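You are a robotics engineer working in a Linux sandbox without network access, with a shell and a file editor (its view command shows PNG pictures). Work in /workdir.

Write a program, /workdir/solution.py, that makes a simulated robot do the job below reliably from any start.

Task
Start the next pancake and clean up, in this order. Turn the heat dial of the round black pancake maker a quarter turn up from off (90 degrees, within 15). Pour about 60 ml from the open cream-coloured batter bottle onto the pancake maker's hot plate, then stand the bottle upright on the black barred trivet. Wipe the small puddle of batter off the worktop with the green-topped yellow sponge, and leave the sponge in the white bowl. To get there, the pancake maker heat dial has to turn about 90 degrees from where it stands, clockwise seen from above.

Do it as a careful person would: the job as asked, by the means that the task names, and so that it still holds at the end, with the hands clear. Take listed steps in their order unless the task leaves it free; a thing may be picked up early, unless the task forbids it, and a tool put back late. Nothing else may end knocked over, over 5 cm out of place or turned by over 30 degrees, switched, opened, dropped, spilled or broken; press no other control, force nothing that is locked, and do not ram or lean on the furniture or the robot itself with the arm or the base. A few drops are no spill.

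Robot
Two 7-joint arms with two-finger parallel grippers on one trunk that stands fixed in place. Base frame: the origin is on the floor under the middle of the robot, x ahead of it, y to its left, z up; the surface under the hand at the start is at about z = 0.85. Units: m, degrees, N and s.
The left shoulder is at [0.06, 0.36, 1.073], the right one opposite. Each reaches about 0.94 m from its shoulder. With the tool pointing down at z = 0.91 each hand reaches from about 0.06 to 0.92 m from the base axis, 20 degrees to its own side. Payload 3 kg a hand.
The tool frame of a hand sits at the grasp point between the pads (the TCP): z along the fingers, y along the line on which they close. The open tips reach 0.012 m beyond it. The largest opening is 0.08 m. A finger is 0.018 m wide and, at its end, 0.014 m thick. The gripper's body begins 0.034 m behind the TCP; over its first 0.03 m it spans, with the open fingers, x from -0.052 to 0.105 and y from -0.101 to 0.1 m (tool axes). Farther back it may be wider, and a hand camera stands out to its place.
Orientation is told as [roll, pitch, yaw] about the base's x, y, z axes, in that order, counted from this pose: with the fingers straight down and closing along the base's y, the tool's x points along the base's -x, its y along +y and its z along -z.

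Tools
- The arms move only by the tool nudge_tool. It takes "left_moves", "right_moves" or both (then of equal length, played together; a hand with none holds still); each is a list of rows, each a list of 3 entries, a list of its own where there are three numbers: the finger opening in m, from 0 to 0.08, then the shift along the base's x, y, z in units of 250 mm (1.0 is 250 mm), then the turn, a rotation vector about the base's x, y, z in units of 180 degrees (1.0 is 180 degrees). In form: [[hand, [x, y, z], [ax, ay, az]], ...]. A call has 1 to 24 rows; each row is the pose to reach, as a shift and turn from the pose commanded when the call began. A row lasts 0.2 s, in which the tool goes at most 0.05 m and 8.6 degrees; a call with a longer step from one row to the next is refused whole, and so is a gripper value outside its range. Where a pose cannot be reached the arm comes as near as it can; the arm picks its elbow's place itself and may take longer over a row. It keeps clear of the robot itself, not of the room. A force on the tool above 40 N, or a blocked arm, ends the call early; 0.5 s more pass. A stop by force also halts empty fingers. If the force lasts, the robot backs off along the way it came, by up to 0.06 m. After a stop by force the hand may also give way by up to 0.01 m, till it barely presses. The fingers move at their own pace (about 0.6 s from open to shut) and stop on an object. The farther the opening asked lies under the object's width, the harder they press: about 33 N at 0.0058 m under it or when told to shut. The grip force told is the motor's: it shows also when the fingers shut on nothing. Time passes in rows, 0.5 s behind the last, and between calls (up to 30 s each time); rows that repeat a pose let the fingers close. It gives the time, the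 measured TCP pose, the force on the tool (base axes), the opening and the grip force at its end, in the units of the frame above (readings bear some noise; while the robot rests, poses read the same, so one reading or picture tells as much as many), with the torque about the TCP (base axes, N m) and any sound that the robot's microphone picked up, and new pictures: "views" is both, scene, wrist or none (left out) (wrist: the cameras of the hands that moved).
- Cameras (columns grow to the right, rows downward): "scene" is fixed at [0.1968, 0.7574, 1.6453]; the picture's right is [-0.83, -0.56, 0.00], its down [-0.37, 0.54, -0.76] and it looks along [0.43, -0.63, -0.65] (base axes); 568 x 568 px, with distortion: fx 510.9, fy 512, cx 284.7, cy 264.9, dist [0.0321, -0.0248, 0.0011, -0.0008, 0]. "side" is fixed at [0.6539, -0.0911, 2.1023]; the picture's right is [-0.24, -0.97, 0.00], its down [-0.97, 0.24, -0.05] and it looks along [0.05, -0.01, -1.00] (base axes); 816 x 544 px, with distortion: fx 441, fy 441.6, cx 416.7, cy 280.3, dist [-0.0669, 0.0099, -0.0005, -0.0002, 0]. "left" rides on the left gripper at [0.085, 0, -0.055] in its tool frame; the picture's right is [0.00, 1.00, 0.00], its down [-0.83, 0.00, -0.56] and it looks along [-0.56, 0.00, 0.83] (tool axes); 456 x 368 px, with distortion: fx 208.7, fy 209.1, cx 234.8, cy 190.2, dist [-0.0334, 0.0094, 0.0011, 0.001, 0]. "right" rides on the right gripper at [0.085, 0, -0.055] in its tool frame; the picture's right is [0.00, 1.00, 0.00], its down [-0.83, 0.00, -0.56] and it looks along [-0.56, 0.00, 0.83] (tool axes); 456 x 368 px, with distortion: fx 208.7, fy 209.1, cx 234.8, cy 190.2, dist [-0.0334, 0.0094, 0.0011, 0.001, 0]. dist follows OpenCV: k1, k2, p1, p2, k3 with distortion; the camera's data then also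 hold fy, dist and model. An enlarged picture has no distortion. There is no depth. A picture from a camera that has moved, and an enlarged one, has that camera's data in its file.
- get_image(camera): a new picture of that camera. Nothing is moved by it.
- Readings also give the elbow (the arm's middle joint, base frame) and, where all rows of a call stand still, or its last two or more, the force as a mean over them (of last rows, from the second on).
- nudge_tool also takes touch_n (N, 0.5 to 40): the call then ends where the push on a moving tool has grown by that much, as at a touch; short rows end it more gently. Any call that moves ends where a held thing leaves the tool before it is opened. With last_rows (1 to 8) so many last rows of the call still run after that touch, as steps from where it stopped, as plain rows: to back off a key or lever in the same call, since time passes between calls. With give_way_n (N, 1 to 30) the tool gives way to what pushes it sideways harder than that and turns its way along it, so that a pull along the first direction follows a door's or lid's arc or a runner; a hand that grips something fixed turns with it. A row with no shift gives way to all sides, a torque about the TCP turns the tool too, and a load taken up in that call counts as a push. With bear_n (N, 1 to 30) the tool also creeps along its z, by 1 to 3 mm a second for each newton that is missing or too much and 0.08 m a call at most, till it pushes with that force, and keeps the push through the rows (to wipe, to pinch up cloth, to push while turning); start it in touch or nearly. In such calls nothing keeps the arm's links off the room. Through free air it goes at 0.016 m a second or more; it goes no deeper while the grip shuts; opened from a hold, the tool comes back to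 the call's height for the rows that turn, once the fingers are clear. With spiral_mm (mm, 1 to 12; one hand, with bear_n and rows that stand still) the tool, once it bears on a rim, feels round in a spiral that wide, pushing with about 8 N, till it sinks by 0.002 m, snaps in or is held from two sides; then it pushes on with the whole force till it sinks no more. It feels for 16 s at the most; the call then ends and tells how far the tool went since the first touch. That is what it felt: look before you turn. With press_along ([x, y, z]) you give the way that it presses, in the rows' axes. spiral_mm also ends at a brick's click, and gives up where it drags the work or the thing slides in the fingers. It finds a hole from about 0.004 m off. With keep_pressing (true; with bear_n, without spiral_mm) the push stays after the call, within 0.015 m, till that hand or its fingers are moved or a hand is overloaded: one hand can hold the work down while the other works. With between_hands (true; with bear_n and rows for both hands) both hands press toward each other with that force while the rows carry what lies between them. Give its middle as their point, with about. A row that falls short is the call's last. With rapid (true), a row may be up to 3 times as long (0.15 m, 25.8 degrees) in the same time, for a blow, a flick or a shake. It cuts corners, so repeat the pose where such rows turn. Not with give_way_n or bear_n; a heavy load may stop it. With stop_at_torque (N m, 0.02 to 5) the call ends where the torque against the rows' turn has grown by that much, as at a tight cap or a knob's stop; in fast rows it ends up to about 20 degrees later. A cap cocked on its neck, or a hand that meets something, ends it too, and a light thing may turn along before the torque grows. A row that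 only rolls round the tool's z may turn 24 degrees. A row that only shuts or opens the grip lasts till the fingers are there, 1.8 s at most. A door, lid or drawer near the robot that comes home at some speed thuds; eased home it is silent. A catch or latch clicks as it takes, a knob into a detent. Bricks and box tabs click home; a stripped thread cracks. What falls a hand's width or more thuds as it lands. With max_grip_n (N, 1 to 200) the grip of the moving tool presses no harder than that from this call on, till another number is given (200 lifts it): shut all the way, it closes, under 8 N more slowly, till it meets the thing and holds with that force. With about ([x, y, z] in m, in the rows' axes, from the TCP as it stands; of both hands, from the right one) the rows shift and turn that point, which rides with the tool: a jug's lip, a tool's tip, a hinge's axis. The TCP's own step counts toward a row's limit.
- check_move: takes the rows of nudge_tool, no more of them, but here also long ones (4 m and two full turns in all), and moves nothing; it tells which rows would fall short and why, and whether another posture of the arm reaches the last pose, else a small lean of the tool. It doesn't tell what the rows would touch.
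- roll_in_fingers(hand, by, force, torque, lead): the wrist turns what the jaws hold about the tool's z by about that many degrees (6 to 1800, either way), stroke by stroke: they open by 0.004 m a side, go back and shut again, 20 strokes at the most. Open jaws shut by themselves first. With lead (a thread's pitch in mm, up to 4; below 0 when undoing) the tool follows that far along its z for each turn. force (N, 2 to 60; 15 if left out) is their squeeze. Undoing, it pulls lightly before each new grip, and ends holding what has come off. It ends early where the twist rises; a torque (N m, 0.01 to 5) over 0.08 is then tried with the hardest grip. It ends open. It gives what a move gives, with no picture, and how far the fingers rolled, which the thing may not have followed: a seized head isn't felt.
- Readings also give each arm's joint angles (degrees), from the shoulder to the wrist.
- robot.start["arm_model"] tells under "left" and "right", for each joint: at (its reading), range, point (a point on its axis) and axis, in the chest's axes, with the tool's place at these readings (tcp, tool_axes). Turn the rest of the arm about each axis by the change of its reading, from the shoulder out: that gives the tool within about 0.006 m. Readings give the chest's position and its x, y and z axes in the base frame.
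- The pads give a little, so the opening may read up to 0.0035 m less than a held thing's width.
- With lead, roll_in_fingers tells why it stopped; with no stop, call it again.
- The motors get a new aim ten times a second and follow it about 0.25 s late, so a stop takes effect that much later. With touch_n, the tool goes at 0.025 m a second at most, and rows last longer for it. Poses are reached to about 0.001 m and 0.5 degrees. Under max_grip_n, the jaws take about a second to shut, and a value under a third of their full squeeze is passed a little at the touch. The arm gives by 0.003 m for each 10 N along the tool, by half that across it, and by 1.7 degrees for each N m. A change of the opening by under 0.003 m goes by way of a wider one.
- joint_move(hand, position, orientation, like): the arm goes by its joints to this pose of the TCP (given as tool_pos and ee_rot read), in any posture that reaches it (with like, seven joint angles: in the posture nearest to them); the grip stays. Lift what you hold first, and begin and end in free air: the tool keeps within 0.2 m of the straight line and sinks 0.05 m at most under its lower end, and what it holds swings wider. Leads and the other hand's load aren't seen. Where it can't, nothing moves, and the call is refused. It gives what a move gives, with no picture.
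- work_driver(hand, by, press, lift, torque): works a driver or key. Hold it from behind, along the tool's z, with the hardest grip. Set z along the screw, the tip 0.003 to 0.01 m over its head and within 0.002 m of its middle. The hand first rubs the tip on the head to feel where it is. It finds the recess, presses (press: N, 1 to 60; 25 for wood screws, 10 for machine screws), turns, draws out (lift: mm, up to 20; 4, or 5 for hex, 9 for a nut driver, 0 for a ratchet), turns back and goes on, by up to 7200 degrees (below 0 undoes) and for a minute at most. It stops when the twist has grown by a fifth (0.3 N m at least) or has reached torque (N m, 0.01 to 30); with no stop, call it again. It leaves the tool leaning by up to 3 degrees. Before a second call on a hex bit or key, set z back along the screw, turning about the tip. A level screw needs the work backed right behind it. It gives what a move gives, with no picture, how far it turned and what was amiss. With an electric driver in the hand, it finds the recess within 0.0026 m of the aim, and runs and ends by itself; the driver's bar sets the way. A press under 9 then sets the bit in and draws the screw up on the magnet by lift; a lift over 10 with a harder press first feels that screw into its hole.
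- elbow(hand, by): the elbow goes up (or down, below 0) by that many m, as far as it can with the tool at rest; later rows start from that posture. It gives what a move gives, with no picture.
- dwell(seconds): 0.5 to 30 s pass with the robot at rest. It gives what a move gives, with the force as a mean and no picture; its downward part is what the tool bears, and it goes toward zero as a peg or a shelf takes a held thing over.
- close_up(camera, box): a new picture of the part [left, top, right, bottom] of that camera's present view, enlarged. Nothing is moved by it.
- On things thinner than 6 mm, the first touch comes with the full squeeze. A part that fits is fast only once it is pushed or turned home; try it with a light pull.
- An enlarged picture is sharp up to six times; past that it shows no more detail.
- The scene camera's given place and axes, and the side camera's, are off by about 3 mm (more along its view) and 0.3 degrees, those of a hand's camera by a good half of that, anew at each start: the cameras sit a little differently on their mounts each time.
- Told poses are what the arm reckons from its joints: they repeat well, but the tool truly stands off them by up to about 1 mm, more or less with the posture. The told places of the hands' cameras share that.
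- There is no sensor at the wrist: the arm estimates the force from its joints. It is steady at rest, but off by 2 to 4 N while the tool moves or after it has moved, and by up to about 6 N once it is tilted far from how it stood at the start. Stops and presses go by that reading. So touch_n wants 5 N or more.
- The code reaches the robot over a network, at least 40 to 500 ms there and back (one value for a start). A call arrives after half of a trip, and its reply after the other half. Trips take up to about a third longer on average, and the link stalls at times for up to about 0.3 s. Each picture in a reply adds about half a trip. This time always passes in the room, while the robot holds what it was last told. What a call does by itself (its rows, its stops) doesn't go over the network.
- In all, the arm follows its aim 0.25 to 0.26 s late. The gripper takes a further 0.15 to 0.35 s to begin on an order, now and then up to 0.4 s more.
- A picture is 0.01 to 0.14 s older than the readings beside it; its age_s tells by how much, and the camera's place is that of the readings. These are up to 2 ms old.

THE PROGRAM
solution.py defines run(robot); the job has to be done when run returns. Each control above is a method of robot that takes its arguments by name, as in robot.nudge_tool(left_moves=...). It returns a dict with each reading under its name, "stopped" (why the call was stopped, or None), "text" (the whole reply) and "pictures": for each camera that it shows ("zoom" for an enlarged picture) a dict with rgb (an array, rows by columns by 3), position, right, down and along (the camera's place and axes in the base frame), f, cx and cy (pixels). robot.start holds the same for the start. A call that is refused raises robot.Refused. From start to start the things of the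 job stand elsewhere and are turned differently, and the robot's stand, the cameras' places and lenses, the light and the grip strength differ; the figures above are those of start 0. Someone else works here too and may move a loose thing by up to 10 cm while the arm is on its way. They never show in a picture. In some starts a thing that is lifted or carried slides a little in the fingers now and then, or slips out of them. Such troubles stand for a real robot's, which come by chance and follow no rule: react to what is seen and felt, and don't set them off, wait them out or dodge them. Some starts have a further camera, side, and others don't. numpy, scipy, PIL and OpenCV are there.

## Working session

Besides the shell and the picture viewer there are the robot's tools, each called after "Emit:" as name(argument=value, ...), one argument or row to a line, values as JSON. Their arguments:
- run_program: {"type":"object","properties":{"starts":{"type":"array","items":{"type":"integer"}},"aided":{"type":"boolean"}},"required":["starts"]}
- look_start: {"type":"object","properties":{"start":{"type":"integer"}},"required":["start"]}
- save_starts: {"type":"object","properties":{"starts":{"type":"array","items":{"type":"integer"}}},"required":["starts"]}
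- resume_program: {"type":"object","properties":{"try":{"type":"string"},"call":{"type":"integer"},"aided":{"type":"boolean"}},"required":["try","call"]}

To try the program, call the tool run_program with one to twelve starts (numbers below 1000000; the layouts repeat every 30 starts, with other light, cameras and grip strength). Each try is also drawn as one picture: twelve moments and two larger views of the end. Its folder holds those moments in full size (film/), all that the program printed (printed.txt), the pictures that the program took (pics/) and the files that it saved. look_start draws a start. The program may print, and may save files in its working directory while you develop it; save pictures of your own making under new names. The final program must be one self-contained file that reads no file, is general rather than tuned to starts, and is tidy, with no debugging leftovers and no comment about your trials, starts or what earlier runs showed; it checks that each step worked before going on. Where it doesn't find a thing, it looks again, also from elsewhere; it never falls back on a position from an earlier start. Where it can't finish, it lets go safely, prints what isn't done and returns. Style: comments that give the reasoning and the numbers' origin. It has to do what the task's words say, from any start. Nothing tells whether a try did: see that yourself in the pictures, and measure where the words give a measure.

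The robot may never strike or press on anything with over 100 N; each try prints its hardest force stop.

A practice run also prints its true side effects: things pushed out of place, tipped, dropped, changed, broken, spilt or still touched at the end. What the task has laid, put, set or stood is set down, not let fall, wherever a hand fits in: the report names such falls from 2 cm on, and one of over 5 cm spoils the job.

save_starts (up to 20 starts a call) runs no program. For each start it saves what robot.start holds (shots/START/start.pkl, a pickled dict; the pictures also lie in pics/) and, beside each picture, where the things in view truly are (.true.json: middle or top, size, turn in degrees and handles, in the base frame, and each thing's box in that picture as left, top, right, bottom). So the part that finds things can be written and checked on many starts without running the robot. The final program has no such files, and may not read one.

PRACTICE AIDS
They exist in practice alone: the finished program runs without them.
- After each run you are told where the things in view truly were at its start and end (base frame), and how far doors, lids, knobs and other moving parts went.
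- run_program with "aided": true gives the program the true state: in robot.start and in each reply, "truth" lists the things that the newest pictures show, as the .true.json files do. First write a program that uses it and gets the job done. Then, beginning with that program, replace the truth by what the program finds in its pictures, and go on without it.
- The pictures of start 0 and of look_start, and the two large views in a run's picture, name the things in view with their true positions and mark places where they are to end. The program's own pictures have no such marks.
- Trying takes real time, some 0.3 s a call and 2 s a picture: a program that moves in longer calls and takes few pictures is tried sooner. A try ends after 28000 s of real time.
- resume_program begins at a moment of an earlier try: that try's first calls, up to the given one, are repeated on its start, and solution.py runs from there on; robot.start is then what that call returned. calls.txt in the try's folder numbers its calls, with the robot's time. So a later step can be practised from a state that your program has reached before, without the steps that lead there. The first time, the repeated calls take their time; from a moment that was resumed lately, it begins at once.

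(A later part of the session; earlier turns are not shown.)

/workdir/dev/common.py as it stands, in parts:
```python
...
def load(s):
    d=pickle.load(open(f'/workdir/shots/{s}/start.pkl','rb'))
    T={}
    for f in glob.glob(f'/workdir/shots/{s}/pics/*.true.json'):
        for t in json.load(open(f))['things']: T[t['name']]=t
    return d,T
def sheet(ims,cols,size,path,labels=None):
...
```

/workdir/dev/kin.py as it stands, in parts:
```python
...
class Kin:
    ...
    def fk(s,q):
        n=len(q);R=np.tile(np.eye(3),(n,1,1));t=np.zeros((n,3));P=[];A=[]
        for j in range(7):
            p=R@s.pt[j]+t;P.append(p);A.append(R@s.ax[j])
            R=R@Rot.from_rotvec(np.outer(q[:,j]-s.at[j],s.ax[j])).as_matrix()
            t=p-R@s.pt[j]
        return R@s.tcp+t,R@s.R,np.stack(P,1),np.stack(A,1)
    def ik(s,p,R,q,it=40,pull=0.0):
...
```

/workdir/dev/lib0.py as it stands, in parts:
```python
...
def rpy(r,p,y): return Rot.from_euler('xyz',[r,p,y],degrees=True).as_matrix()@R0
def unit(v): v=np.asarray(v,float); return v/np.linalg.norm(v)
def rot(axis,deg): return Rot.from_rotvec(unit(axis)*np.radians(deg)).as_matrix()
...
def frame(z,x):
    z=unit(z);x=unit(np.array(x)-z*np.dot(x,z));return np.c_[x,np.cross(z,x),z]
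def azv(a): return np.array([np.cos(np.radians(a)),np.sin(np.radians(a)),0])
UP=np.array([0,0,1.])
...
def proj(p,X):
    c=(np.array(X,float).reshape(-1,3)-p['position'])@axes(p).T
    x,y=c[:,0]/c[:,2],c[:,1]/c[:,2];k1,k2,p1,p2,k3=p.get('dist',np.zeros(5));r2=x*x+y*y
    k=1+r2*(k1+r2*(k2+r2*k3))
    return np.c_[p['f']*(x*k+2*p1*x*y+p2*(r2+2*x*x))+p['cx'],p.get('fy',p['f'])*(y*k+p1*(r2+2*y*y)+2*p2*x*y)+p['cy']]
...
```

View /workdir/view/a.png

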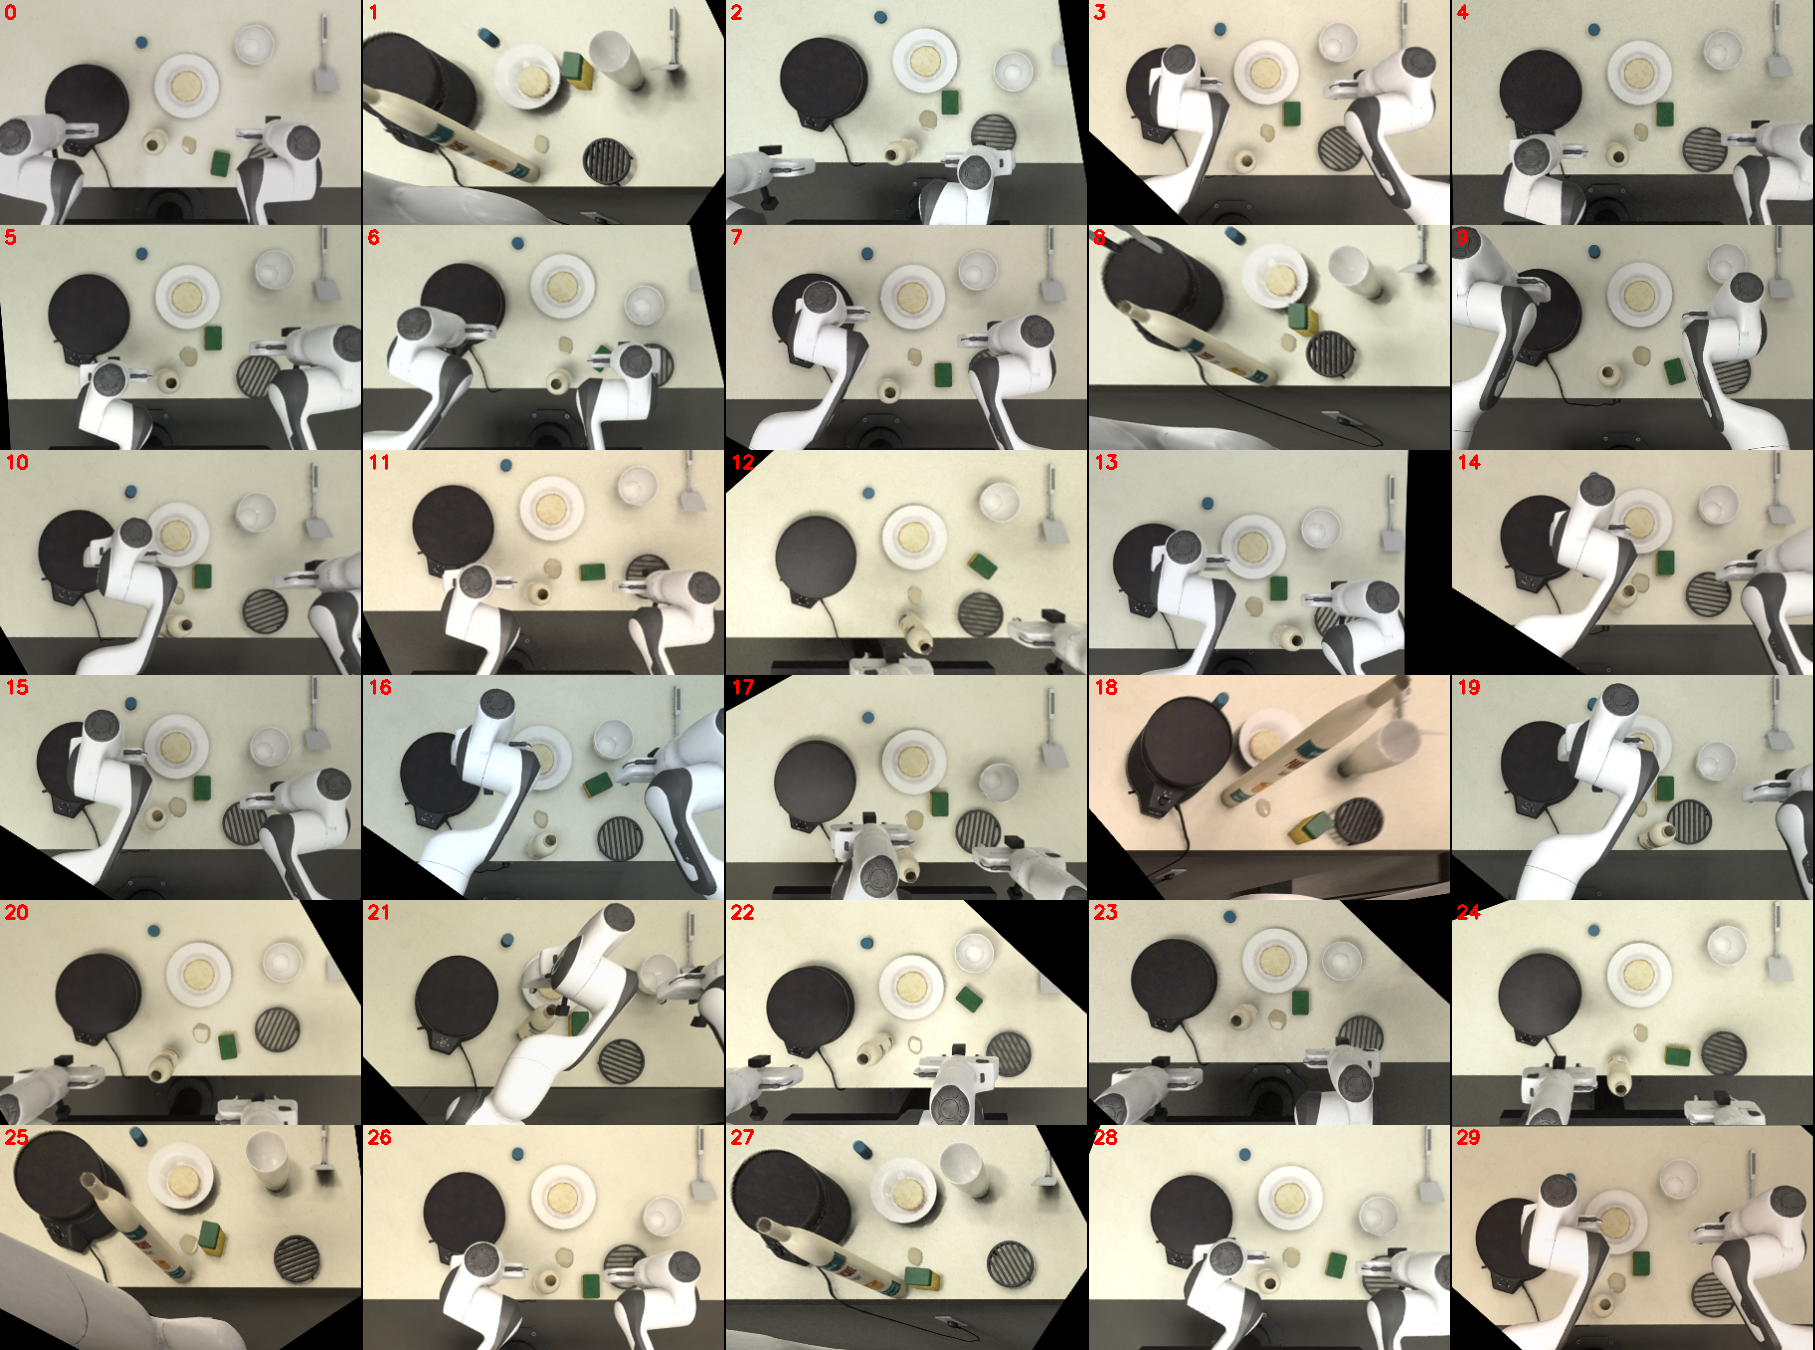

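View /workdir/runs/011_start30/film.png

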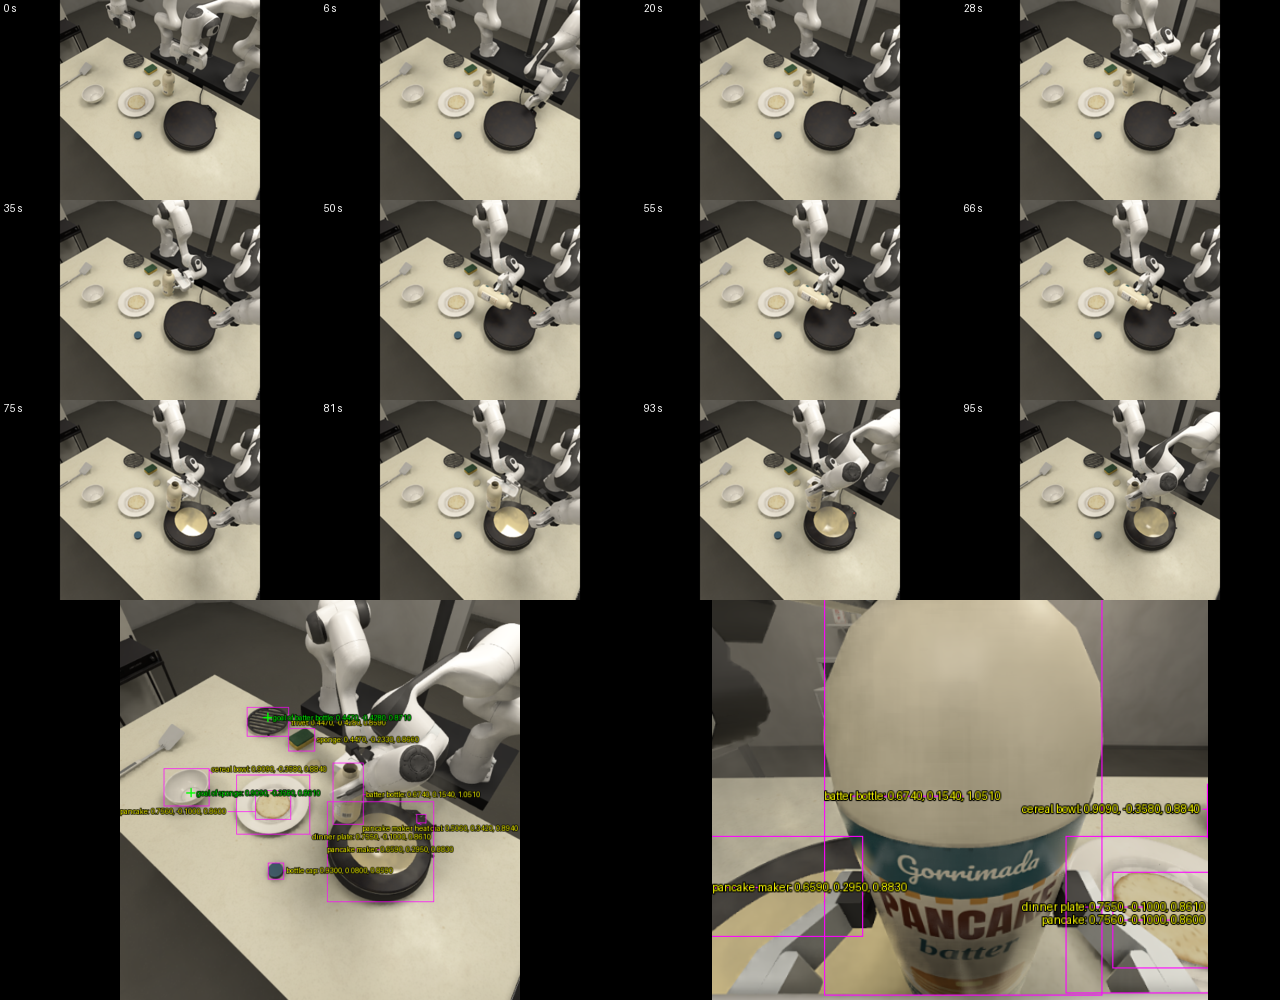

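```bash
cd /workdir/dev; cat > k2.py <<'E'
from common import *
from lib0 import *
from kin import Kin
np.set_printoptions(precision=3,suppress=True,linewidth=150)
d,T=load(30)
print(d['arm_model']['right'])
def path(k,q,poses):
    q=np.radians([q]);p,R,_,_=k.fk(q);p=p[0];R=R[0]
    for p1,R1,qq in poses:
        rv=Rot.from_matrix(R1@R.T).as_rotvec();n=40
        for i in range(1,n+1):
            q,e=k.ik(p+(np.array(p1)-p)*i/n,Rot.from_rotvec(rv*i/n).as_matrix()@R,q,3)
        p,R=np.array(p1),R1
        print(np.degrees(q[0]).round(1),qq,(k.fk(q)[2][0,3]-k.fk(np.radians([qq]))[2][0,3]))
k=Kin(d,'right')
c=np.array([0.541,0.017,0.945]);z=azv(-25);R=frame(z,UP);R2=frame(azv(0),UP)
path(k,d['right_joint angles'],[([0.5,-0.15,1.2],rpy(0,0,110),[22.2,-13.5,3.0,114.5,0.6,78.8,-85.2]),(c-z*0.08+UP*0.2,R,[34.7,9.4,33.4,120.8,-92.5,95.5,-51.2]),(c-z*0.08,R,[40.2,33.6,28.5,118.8,-98.4,102.9,-31.9]),(c-z*0.022,R,[36.6,32.9,25.1,118.6,-102.9,97.7,-32.9]),(c-z*0.022+UP*.1,R,[34.7,19.8,26.8,121.3,-99.3,93.2,-41.6]),([0.6506,0.1533,1.0393],R2,[30.9,36.4,23.4,96.7,-126.7,68.1,-47.2]),([0.6506,0.1533,1.0393],rot([1,0,0],-85.5)@R2,[38.5,35.0,13.9,96.1,-123.3,64.8,-130.4])])
k=Kin(d,'left')
ax=unit([0.38,-0.12,-0.92]);pv=np.array([0.508,0.341,0.888]);R=frame(ax,azv(253))
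path(k,d['left_joint angles'],[(pv-ax*.2,R,[-1.7,-43.6,-1.0,164.8,11.9,37.1,62.2]),(pv-ax*.05,R,[16.7,-10.6,-11.2,162.6,30.4,5.5,48.5]),(pv-ax*.0195,R,[29.6,-2.6,-19.4,157.6,53.5,2.6,29.8])])
E
python k2.py; python - <<'E'
import sys;sys.path.insert(0,'/workdir/dev')
from common import *
for s in range(40):
    d,T=load(s)
    print(s,[(c,d['pictures'][c]['rgb'].shape[:2],int(d['pictures'][c]['f']),np.round(d['pictures'][c]['position'],2).tolist()) for c in('scene','side')],d['left_tool_pos'],d['right_tool_pos'],d['left_ee_rot'],d['right_ee_rot'])
E
```

```text
{'at': [3.53, -11.05, -1.15, 106.03, -0.16, 85.0, 2.49], 'range': [[-164.0, 164.0], [-99.0, 99.0], [-164.0, 164.0], [6.0, 174.0], [-164.0, 164.0], [-33.0, 179.0], [-209.0, 119.0]], 'point': [[0.06, -0.36, 0.0], [0.06, -0.36, 0.0], [-0.0004, -0.3637, 0.3101], [0.0805, -0.3604, 0.3259], [0.4699, -0.3443, 0.3748], [0.4699, -0.3443, 0.3748], [0.5578, -0.3404, 0.2678]], 'axis': [[0.0, 0.0, 1.0], [-0.0615, 0.9981, 0.0], [-0.1912, -0.0118, 0.9815], [-0.0419, 0.9991, 0.0038], [0.9953, 0.0421, -0.0869], [-0.0421, 0.9991, 0.0011], [0.0001, 0.0011, -1.0]], 'slides': [False, False, False, False, False, False, False], 'tcp': [0.5578, -0.3403, 0.1678], 'tool_axes': [[-1.0, 0.0014, -0.0001], [0.0014, 1.0, 0.0011], [0.0001, 0.0011, -1.0]]}
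[ 22.3 -13.5   2.9 114.5   0.7  78.9 -85.1] [22.2, -13.5, 3.0, 114.5, 0.6, 78.8, -85.2] [ 0. -0. -0.]
[ 35.    9.2  32.9 120.8 -92.3  95.1 -51.5] [34.7, 9.4, 33.4, 120.8, -92.5, 95.5, -51.2] [-0.001 -0.001  0.   ]
[ 39.7  33.6  29.  118.9 -98.6 103.  -32. ] [40.2, 33.6, 28.5, 118.8, -98.4, 102.9, -31.9] [ 0.001 -0.001  0.   ]
[  35.7   33.1   26.   118.7 -103.3   98.1  -32.8] [36.6, 32.9, 25.1, 118.6, -102.9, 97.7, -32.9] [ 0.002 -0.001 -0.   ]
[ 33.2  20.2  28.4 121.3 -99.9  93.9 -41.5] [34.7, 19.8, 26.8, 121.3, -99.3, 93.2, -41.6] [ 0.003 -0.001 -0.001]
[  30.6   36.6   23.8   96.6 -126.9   68.6  -47.1] [30.9, 36.4, 23.4, 96.7, -126.7, 68.1, -47.2] [ 0.001 -0.    -0.001]
[  38.    35.1   14.5   96.1 -123.5   65.3 -130.6] [38.5, 35.0, 13.9, 96.1, -123.3, 64.8, -130.4] [ 0.001 -0.001 -0.   ]
[ -1.4 -43.5  -1.4 164.7  11.4  37.2  62.5] [-1.7, -43.6, -1.0, 164.8, 11.9, 37.1, 62.2] [0.001 0.002 0.   ]
[ 17.4 -10.6 -12.2 162.6  29.3   5.6  49.3] [16.7, -10.6, -11.2, 162.6, 30.4, 5.5, 48.5] [ 0.     0.001 -0.   ]
[ 30.5  -2.5 -20.5 157.5  53.1   2.7  30.1] [29.6, -2.6, -19.4, 157.6, 53.5, 2.6, 29.8] [ 0.001  0.    -0.   ]
0 [('scene', (568, 568), 510, [0.2, 0.76, 1.65]), ('side', (544, 816), 441, [0.65, -0.09, 2.1])] [0.6039, 0.2415, 1.2208] [0.5904, -0.3315, 1.1933] [0.0, 0.0, 0.0] [0.0, 0.0, -0.1]
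1 [('scene', (568, 568), 653, [1.31, 0.33, 2.25]), ('side', (544, 816), 695, [-0.18, -1.24, 1.41])] [0.4972, 0.1788, 1.2519] [0.5828, -0.3349, 1.2151] [0.0, 0.0, 0.0] [-0.1, 0.0, 0.0]
2 [('scene', (568, 568), 485, [1.17, 0.29, 1.94]), ('side', (544, 816), 477, [0.63, -0.43, 2.1])] [0.5084, 0.1348, 1.2532] [0.5158, -0.3868, 1.1584] [0.0, -0.1, -0.1] [0.0, 0.0, 0.0]
3 [('scene', (568, 568), 452, [1.34, -0.54, 1.57]), ('side', (544, 816), 540, [0.41, 0.21, 2.08])] [0.6473, 0.253, 1.156] [0.6352, -0.2368, 1.171] [0.0, 0.0, 0.0] [0.0, 0.0, 0.0]
4 [('scene', (568, 568), 453, [1.36, 0.18, 1.76]), ('side', (544, 816), 455, [0.57, 0.08, 2.1])] [0.5206, 0.2007, 1.2268] [0.549, -0.3766, 1.1842] [0.0, 0.0, 0.0] [0.0, -0.1, 0.0]
5 [('scene', (568, 568), 471, [1.17, -0.59, 1.77]), ('side', (544, 816), 469, [0.56, 0.14, 2.11])] [0.5134, 0.1767, 1.1741] [0.5843, -0.2793, 1.2527] [0.0, -0.1, 0.1] [0.0, 0.0, 0.0]
6 [('scene', (568, 568), 439, [1.37, -0.32, 1.8]), ('side', (544, 816), 476, [0.58, -0.25, 2.13])] [0.6446, 0.1063, 1.1998] [0.5661, -0.3511, 1.1812] [0.0, 0.0, 0.1] [0.0, 0.0, 0.0]
7 [('scene', (568, 568), 797, [0.97, -1.39, 2.2]), ('side', (544, 816), 490, [0.52, 0.07, 2.12])] [0.6684, 0.1734, 1.1843] [0.5977, -0.2747, 1.1874] [0.0, 0.0, 0.0] [0.0, 0.0, 0.0]
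8 [('scene', (568, 568), 469, [1.04, 0.53, 1.86]), ('side', (544, 816), 695, [-0.25, -1.6, 1.63])] [0.5904, 0.1535, 1.1904] [0.4942, -0.3758, 1.17] [0.0, -0.1, -0.1] [0.0, 0.0, 0.0]
9 [('scene', (568, 568), 467, [1.05, -0.69, 1.78]), ('side', (544, 816), 636, [0.32, -0.07, 2.09])] [0.6399, 0.2415, 1.2374] [0.5881, -0.3069, 1.1704] [0.0, 0.0, 0.0] [0.0, 0.0, 0.0]
10 [('scene', (568, 568), 571, [0.08, 0.83, 1.64]), ('side', (544, 816), 468, [0.35, 0.37, 2.07])] [0.5715, 0.2324, 1.1541] [0.502, -0.2818, 1.1993] [0.0, 0.0, -0.1] [0.0, 0.0, 0.0]
11 [('scene', (568, 568), 446, [0.94, 0.7, 1.8]), ('side', (544, 816), 437, [0.56, 0.16, 2.11])] [0.5612, 0.1838, 1.1811] [0.5479, -0.3045, 1.1617] [0.0, -0.1, 0.0] [0.0, -0.1, 0.0]
12 [('scene', (568, 568), 452, [1.17, 0.69, 1.57]), ('side', (544, 816), 407, [0.89, 0.25, 2.02])] [0.477, 0.0869, 1.2412] [0.5729, -0.3151, 1.2386] [0.0, 0.0, 0.0] [0.1, 0.0, 0.0]
13 [('scene', (568, 568), 492, [0.89, -0.77, 1.62]), ('side', (544, 816), 495, [0.46, 0.19, 2.13])] [0.5783, 0.2319, 1.2319] [0.4832, -0.1808, 1.1813] [-0.1, 0.0, -0.1] [0.0, 0.0, 0.0]
14 [('scene', (568, 568), 490, [1.38, 0.28, 1.7]), ('side', (544, 816), 578, [0.27, 0.22, 2.03])] [0.5891, 0.1426, 1.1864] [0.4926, -0.3038, 1.1967] [0.0, 0.0, 0.0] [0.1, -0.1, -0.1]
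15 [('scene', (568, 568), 536, [1.16, 0.8, 1.55]), ('side', (544, 816), 592, [0.38, 0.17, 2.09])] [0.6327, 0.2085, 1.2117] [0.5247, -0.263, 1.1825] [0.0, 0.0, -0.1] [0.0, 0.0, -0.1]
16 [('scene', (568, 568), 505, [1.24, 0.47, 1.75]), ('side', (544, 816), 586, [0.21, 0.25, 2.08])] [0.5877, 0.1851, 1.2011] [0.5204, -0.2349, 1.2509] [0.0, 0.1, 0.0] [0.0, 0.0, -0.1]
17 [('scene', (568, 568), 672, [0.05, -0.82, 1.56]), ('side', (544, 816), 454, [0.89, 0.18, 2.04])] [0.6193, 0.1118, 1.2259] [0.5492, -0.27, 1.2022] [0.0, 0.0, 0.0] [0.2, -0.2, 0.0]
18 [('scene', (568, 568), 597, [1.2, -0.62, 2.2]), ('side', (544, 816), 650, [0.03, 0.94, 1.32])] [0.6156, 0.1737, 1.1575] [0.6054, -0.2369, 1.2185] [0.0, 0.0, -0.1] [0.0, 0.0, 0.0]
19 [('scene', (568, 568), 581, [0.29, 0.88, 1.62]), ('side', (544, 816), 516, [0.28, 0.3, 2.05])] [0.6133, 0.1491, 1.2222] [0.5036, -0.3294, 1.2322] [0.0, 0.0, 0.0] [0.0, 0.0, -0.1]
20 [('scene', (568, 568), 447, [1.37, 0.01, 1.81]), ('side', (544, 816), 503, [0.82, -0.3, 2.09])] [0.5421, 0.1587, 1.2115] [0.4685, -0.35, 1.2528] [0.0, 0.0, 0.0] [-0.1, 0.1, 0.0]
21 [('scene', (568, 568), 608, [0.1, -0.85, 1.65]), ('side', (544, 816), 651, [0.01, 0.61, 2.23])] [0.5332, 0.1045, 1.2413] [0.5101, -0.2788, 1.2259] [0.0, 0.0, 0.0] [0.0, 0.0, 0.0]
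22 [('scene', (568, 568), 541, [0.79, -0.91, 1.69]), ('side', (544, 816), 576, [0.85, -0.37, 2.06])] [0.5558, 0.1957, 1.2227] [0.5904, -0.319, 1.2447] [0.0, 0.0, 0.0] [0.0, 0.0, -0.1]
23 [('scene', (568, 568), 462, [1.25, -0.73, 1.61]), ('side', (544, 816), 573, [0.78, -0.22, 2.11])] [0.5277, 0.1525, 1.2371] [0.5708, -0.316, 1.2007] [0.0, 0.0, 0.0] [0.0, 0.0, -0.1]
24 [('scene', (568, 568), 560, [0.03, -0.72, 1.63]), ('side', (544, 816), 478, [0.96, 0.06, 2.06])] [0.575, 0.1676, 1.1759] [0.4647, -0.286, 1.1477] [0.0, 0.0, 0.0] [-0.2, -0.1, 0.1]
25 [('scene', (568, 568), 433, [1.43, -0.51, 1.75]), ('side', (544, 816), 695, [-0.2, -0.78, 1.46])] [0.4777, 0.084, 1.2052] [0.514, -0.2847, 1.2466] [0.0, 0.0, 0.0] [0.0, -0.1, 0.0]
26 [('scene', (568, 568), 669, [0.25, 1.15, 1.76]), ('side', (544, 816), 557, [0.38, 0.08, 2.12])] [0.4683, 0.1268, 1.2202] [0.4632, -0.3033, 1.1591] [0.0, 0.0, 0.0] [0.0, 0.0, 0.1]
27 [('scene', (568, 568), 496, [1.04, -0.82, 1.76]), ('side', (544, 816), 623, [-0.0, -0.98, 1.43])] [0.653, 0.1771, 1.1502] [0.5904, -0.3639, 1.2495] [0.0, 0.0, 0.0] [0.0, 0.0, 0.0]
28 [('scene', (568, 568), 290, [-0.08, -0.01, 1.53]), ('side', (544, 816), 413, [0.59, 0.05, 2.15])] [0.5764, 0.0778, 1.2136] [0.5501, -0.3535, 1.254] [-0.1, 0.0, -0.1] [0.0, 0.0, 0.0]
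29 [('scene', (568, 568), 526, [1.14, 0.3, 1.92]), ('side', (544, 816), 553, [0.3, 0.21, 2.1])] [0.5499, 0.218, 1.238] [0.5394, -0.2316, 1.2101] [0.1, 0.0, 0.0] [0.0, 0.0, -0.1]
30 [('scene', (568, 568), 465, [1.18, 0.46, 1.81]), ('side', (544, 816), 604, [0.25, 0.93, 1.38])] [0.5725, 0.1491, 1.2098] [0.5578, -0.3403, 1.2407] [0.0, 0.0, 0.0] [0.1, 0.0, -0.1]
31 [('scene', (568, 568), 410, [1.38, 0.0, 1.74]), ('side', (544, 816), 695, [-0.14, -0.78, 1.47])] [0.664, 0.1409, 1.153] [0.5547, -0.2562, 1.2146] [0.0, 0.0, -0.1] [0.0, 0.0, 0.0]
32 [('scene', (568, 568), 480, [1.3, -0.39, 1.85]), ('side', (544, 816), 398, [0.68, 0.01, 2.15])] [0.5861, 0.1243, 1.2404] [0.4929, -0.2902, 1.1938] [0.0, 0.0, 0.0] [0.0, 0.1, 0.0]
33 [('scene', (568, 568), 477, [1.43, 0.35, 1.65]), ('side', (544, 816), 450, [0.38, 0.19, 2.08])] [0.5617, 0.2285, 1.1464] [0.5835, -0.2782, 1.1848] [0.0, 0.0, 0.0] [-0.2, 0.0, 0.0]
34 [('scene', (568, 568), 468, [1.17, 0.29, 1.91]), ('side', (544, 816), 460, [0.55, 0.14, 2.11])] [0.528, 0.1608, 1.2461] [0.5195, -0.3268, 1.234] [0.0, 0.0, -0.1] [0.0, 0.0, -0.1]
35 [('scene', (568, 568), 419, [1.53, 0.22, 1.54]), ('side', (544, 816), 429, [0.45, 0.19, 2.08])] [0.5468, 0.1864, 1.1753] [0.4403, -0.2989, 1.1826] [0.0, 0.0, 0.0] [0.0, -0.1, 0.0]
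36 [('scene', (568, 568), 610, [-0.03, -0.77, 1.61]), ('side', (544, 816), 473, [0.59, 0.09, 2.14])] [0.578, 0.1201, 1.1945] [0.4614, -0.4116, 1.2452] [0.0, 0.0, 0.0] [0.0, 0.0, 0.0]
37 [('scene', (568, 568), 781, [0.66, -0.98, 2.1]), ('side', (544, 816), 391, [0.6, 0.11, 2.12])] [0.6304, 0.1493, 1.2053] [0.5402, -0.2695, 1.2037] [0.0, 0.0, 0.0] [0.0, -0.1, -0.1]
38 [('scene', (568, 568), 499, [0.32, 0.64, 1.86]), ('side', (544, 816), 622, [0.0, -0.85, 1.34])] [0.4127, 0.5875, 1.1506] [0.5178, -0.4128, 1.2207] [0.0, 0.0, 0.0] [0.0, 0.0, 0.0]
39 [('scene', (568, 568), 459, [1.06, 0.58, 1.83]), ('side', (544, 816), 426, [0.54, 0.12, 2.13])] [0.5156, 0.1635, 1.2114] [0.4541, -0.2402, 1.2464] [0.0, 0.0, 0.0] [0.0, 0.0, 0.0]
```

```bash
cd /workdir/dev; cat > k3.py <<'E'
from common import *
from lib0 import *
from kin import Kin
np.set_printoptions(precision=3,suppress=True,linewidth=150)
def balls(k,q,side):
    p,R,P,A=[x[0] for x in k.fk(np.radians([q]))]
    b=A[5]*(1 if side=='right' else SG)
    B=[(P[3],.06),(P[3]+A[3]*.06,.055),(P[3]-A[3]*.06,.055),(P[2]-A[2]*0.1,.06)]
    B+=[(P[5]+A[4]*a+b*c,r) for a,c,r in[(-.29,0,.058),(-.22,0,.055),(-.18,.05,.045),(-.12,.08,.035),(-.06,.09,.04),(0,.085,.052),(0,.03,.055),(0,0,.052)]]
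    B+=[(p+R@c,r) for c,r in[((0,0,-.245),.047),((0,0,-.19),.047),((0,0,-.14),.046),((-.068,0,-.125),.025),((.085,0,-.065),.03),((-.03,0,-.055),.024)]+[((0,y,z),.03) for y in(-.075,-.035,0,.035,.075) for z in(-.06,-.085)]]
    return B
d,T=load(0);print(d['arm_model']['left'])
SG=-1 if d['arm_model']['left']['axis'][5][1]>0 else 1
ims=[]
for s,c in[(25,'side'),(30,'side'),(18,'side'),(35,'scene')]:
    d,T=load(s);p=d['pictures'][c];im=cv2.resize(p['rgb'],None,fx=2,fy=2,interpolation=cv2.INTER_CUBIC)
    for side in('left','right'):
        for X,r in balls(Kin(d,side),d[side+'_joint angles'],side):
            u=proj(p,X)[0]*2;z=(X-p['position'])@p['along']
            if z>0.1: cv2.circle(im,(int(u[0]),int(u[1])),int(2*p['f']*r/z),(255,0,0) if side=='left' else (0,0,255),1)
    ims.append(im)
sheet(ims,2,(960,720),'/workdir/view/a.png')
E
python k3.py
```

```text
{'at': [7.37, -0.88, 4.85, 97.55, 0.09, 83.3, 12.24], 'range': [[-164.0, 164.0], [-99.0, 99.0], [-164.0, 164.0], [6.0, 174.0], [-164.0, 164.0], [-33.0, 179.0], [-209.0, 119.0]], 'point': [[0.06, 0.36, 0.0], [0.06, 0.36, 0.0], [0.0552, 0.3606, 0.316], [0.1358, 0.3432, 0.3172], [0.5179, 0.2603, 0.3545], [0.5179, 0.2603, 0.3545], [0.604, 0.2417, 0.2476]], 'axis': [[0.0, 0.0, -1.0], [0.1283, 0.9917, 0.0], [0.0152, -0.002, -0.9999], [0.2117, 0.9773, 0.0013], [-0.9707, 0.2101, 0.1162], [0.2116, 0.9774, -0.0002], [-0.0004, 0.0003, 1.0]], 'slides': [False, False, False, False, False, False, False], 'tcp': [0.604, 0.2416, 0.1476], 'tool_axes': [[-1.0, -0.0004, -0.0004], [-0.0004, 1.0, -0.0003], [0.0004, -0.0003, -1.0]]}
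```

View /workdir/view/a.png

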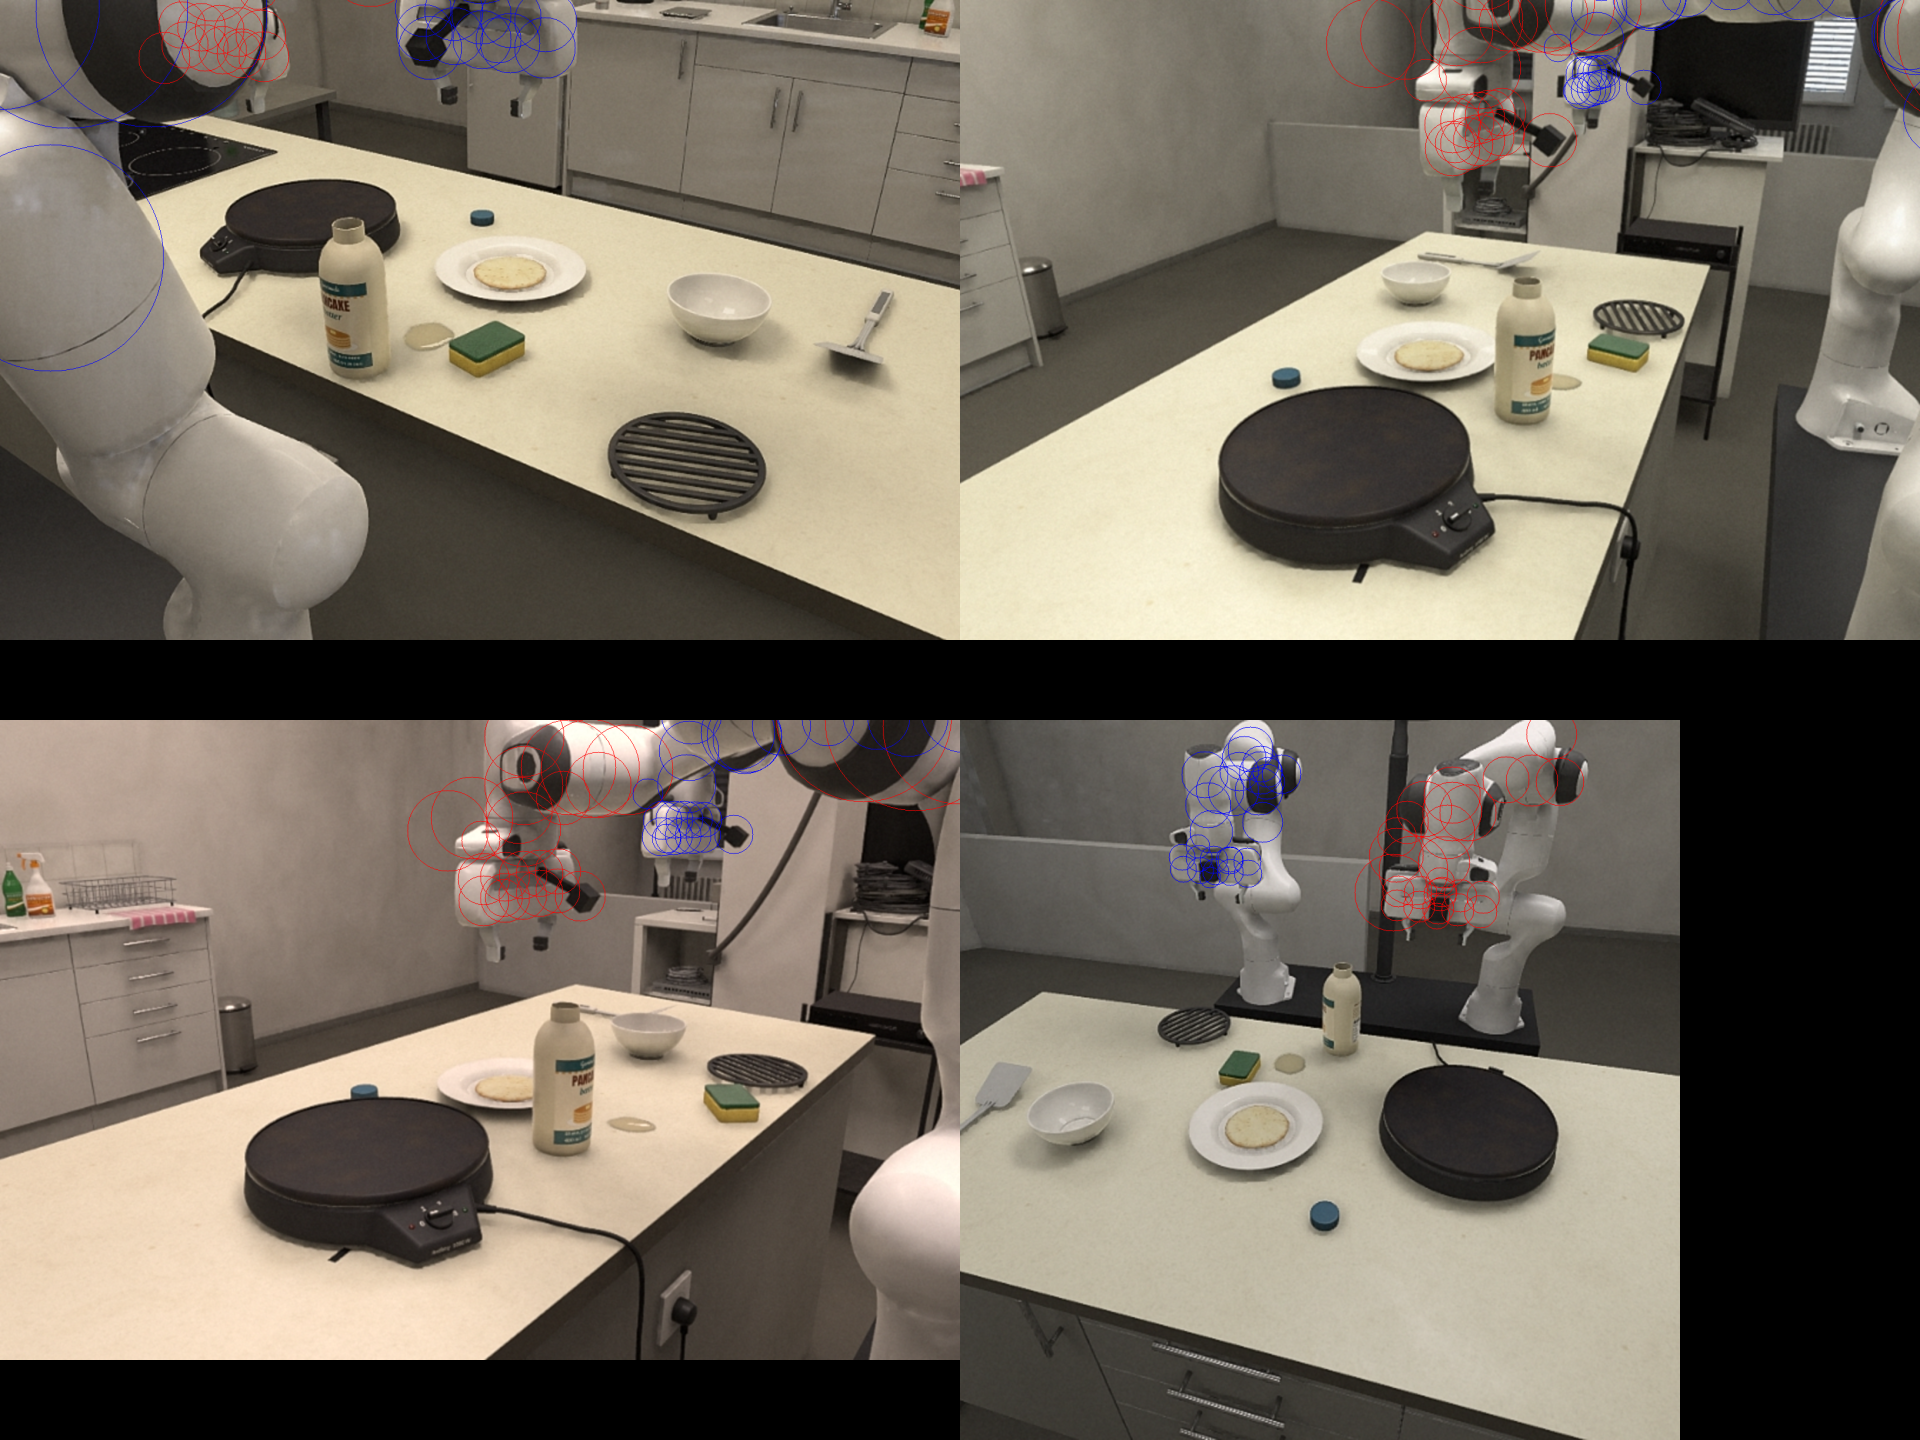

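```bash
cd /workdir/dev; cat > k4.py <<'E'
from common import *
from lib0 import *
from kin import Kin
def balls(k,q,side):
    p,R,P,A=[x[0] for x in k.fk(np.radians([q]))]
    s=1 if side=='right' else -1
    B=[(P[3],.06),(P[3]+A[3]*.06,.055),(P[3]-A[3]*.06,.055),(P[2]-s*A[2]*0.1,.06)]
    B+=[(P[5]+s*(A[4]*a+A[5]*c),r) for a,c,r in[(-.29,0,.058),(-.22,0,.055),(-.18,.05,.045),(-.12,.08,.035),(-.06,.09,.04),(0,.08,.052),(0,.03,.055),(0,0,.052)]]
    B+=[(p+R@c,r) for c,r in[((0,0,-.245),.047),((0,0,-.19),.047),((0,0,-.14),.046),((0,-s*.068,-.125),.025),((.085,0,-.065),.03),((-.035,0,-.065),.024)]+[((0,y,z),.03) for y in(-.075,0,.075) for z in(-.06,-.085)]]
    return B
ims=[]
for s,c in[(35,'scene'),(3,'scene'),(7,'scene'),(13,'scene'),(22,'scene'),(17,'scene'),(21,'scene'),(37,'scene'),(9,'side'),(23,'side'),(12,'scene'),(15,'scene')]:
    d,T=load(s);p=d['pictures'][c];side='right'
    X=np.array(d['right_tool_pos'])+[-0.05,0,0.13];u0=proj(p,X)[0];k=1100*((X-p['position'])@p['along'])/p['f']
    im=cv2.warpAffine(p['rgb'],np.array([[k,0,240-k*u0[0]],[0,k,240-k*u0[1]]]),(480,480),flags=cv2.INTER_CUBIC)
    for X,r in balls(Kin(d,side),d[side+'_joint angles'],side):
        u=(proj(p,X)[0]-u0)*k+240;z=(X-p['position'])@p['along']
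        cv2.circle(im,(int(u[0]),int(u[1])),int(k*p['f']*r/z),(255,0,0) if r==.025 else (0,0,255),1)
    ims.append(im)
sheet(ims,4,(480,480),'/workdir/view/a.png')
E
python k4.py
```

```text
(no output)
```

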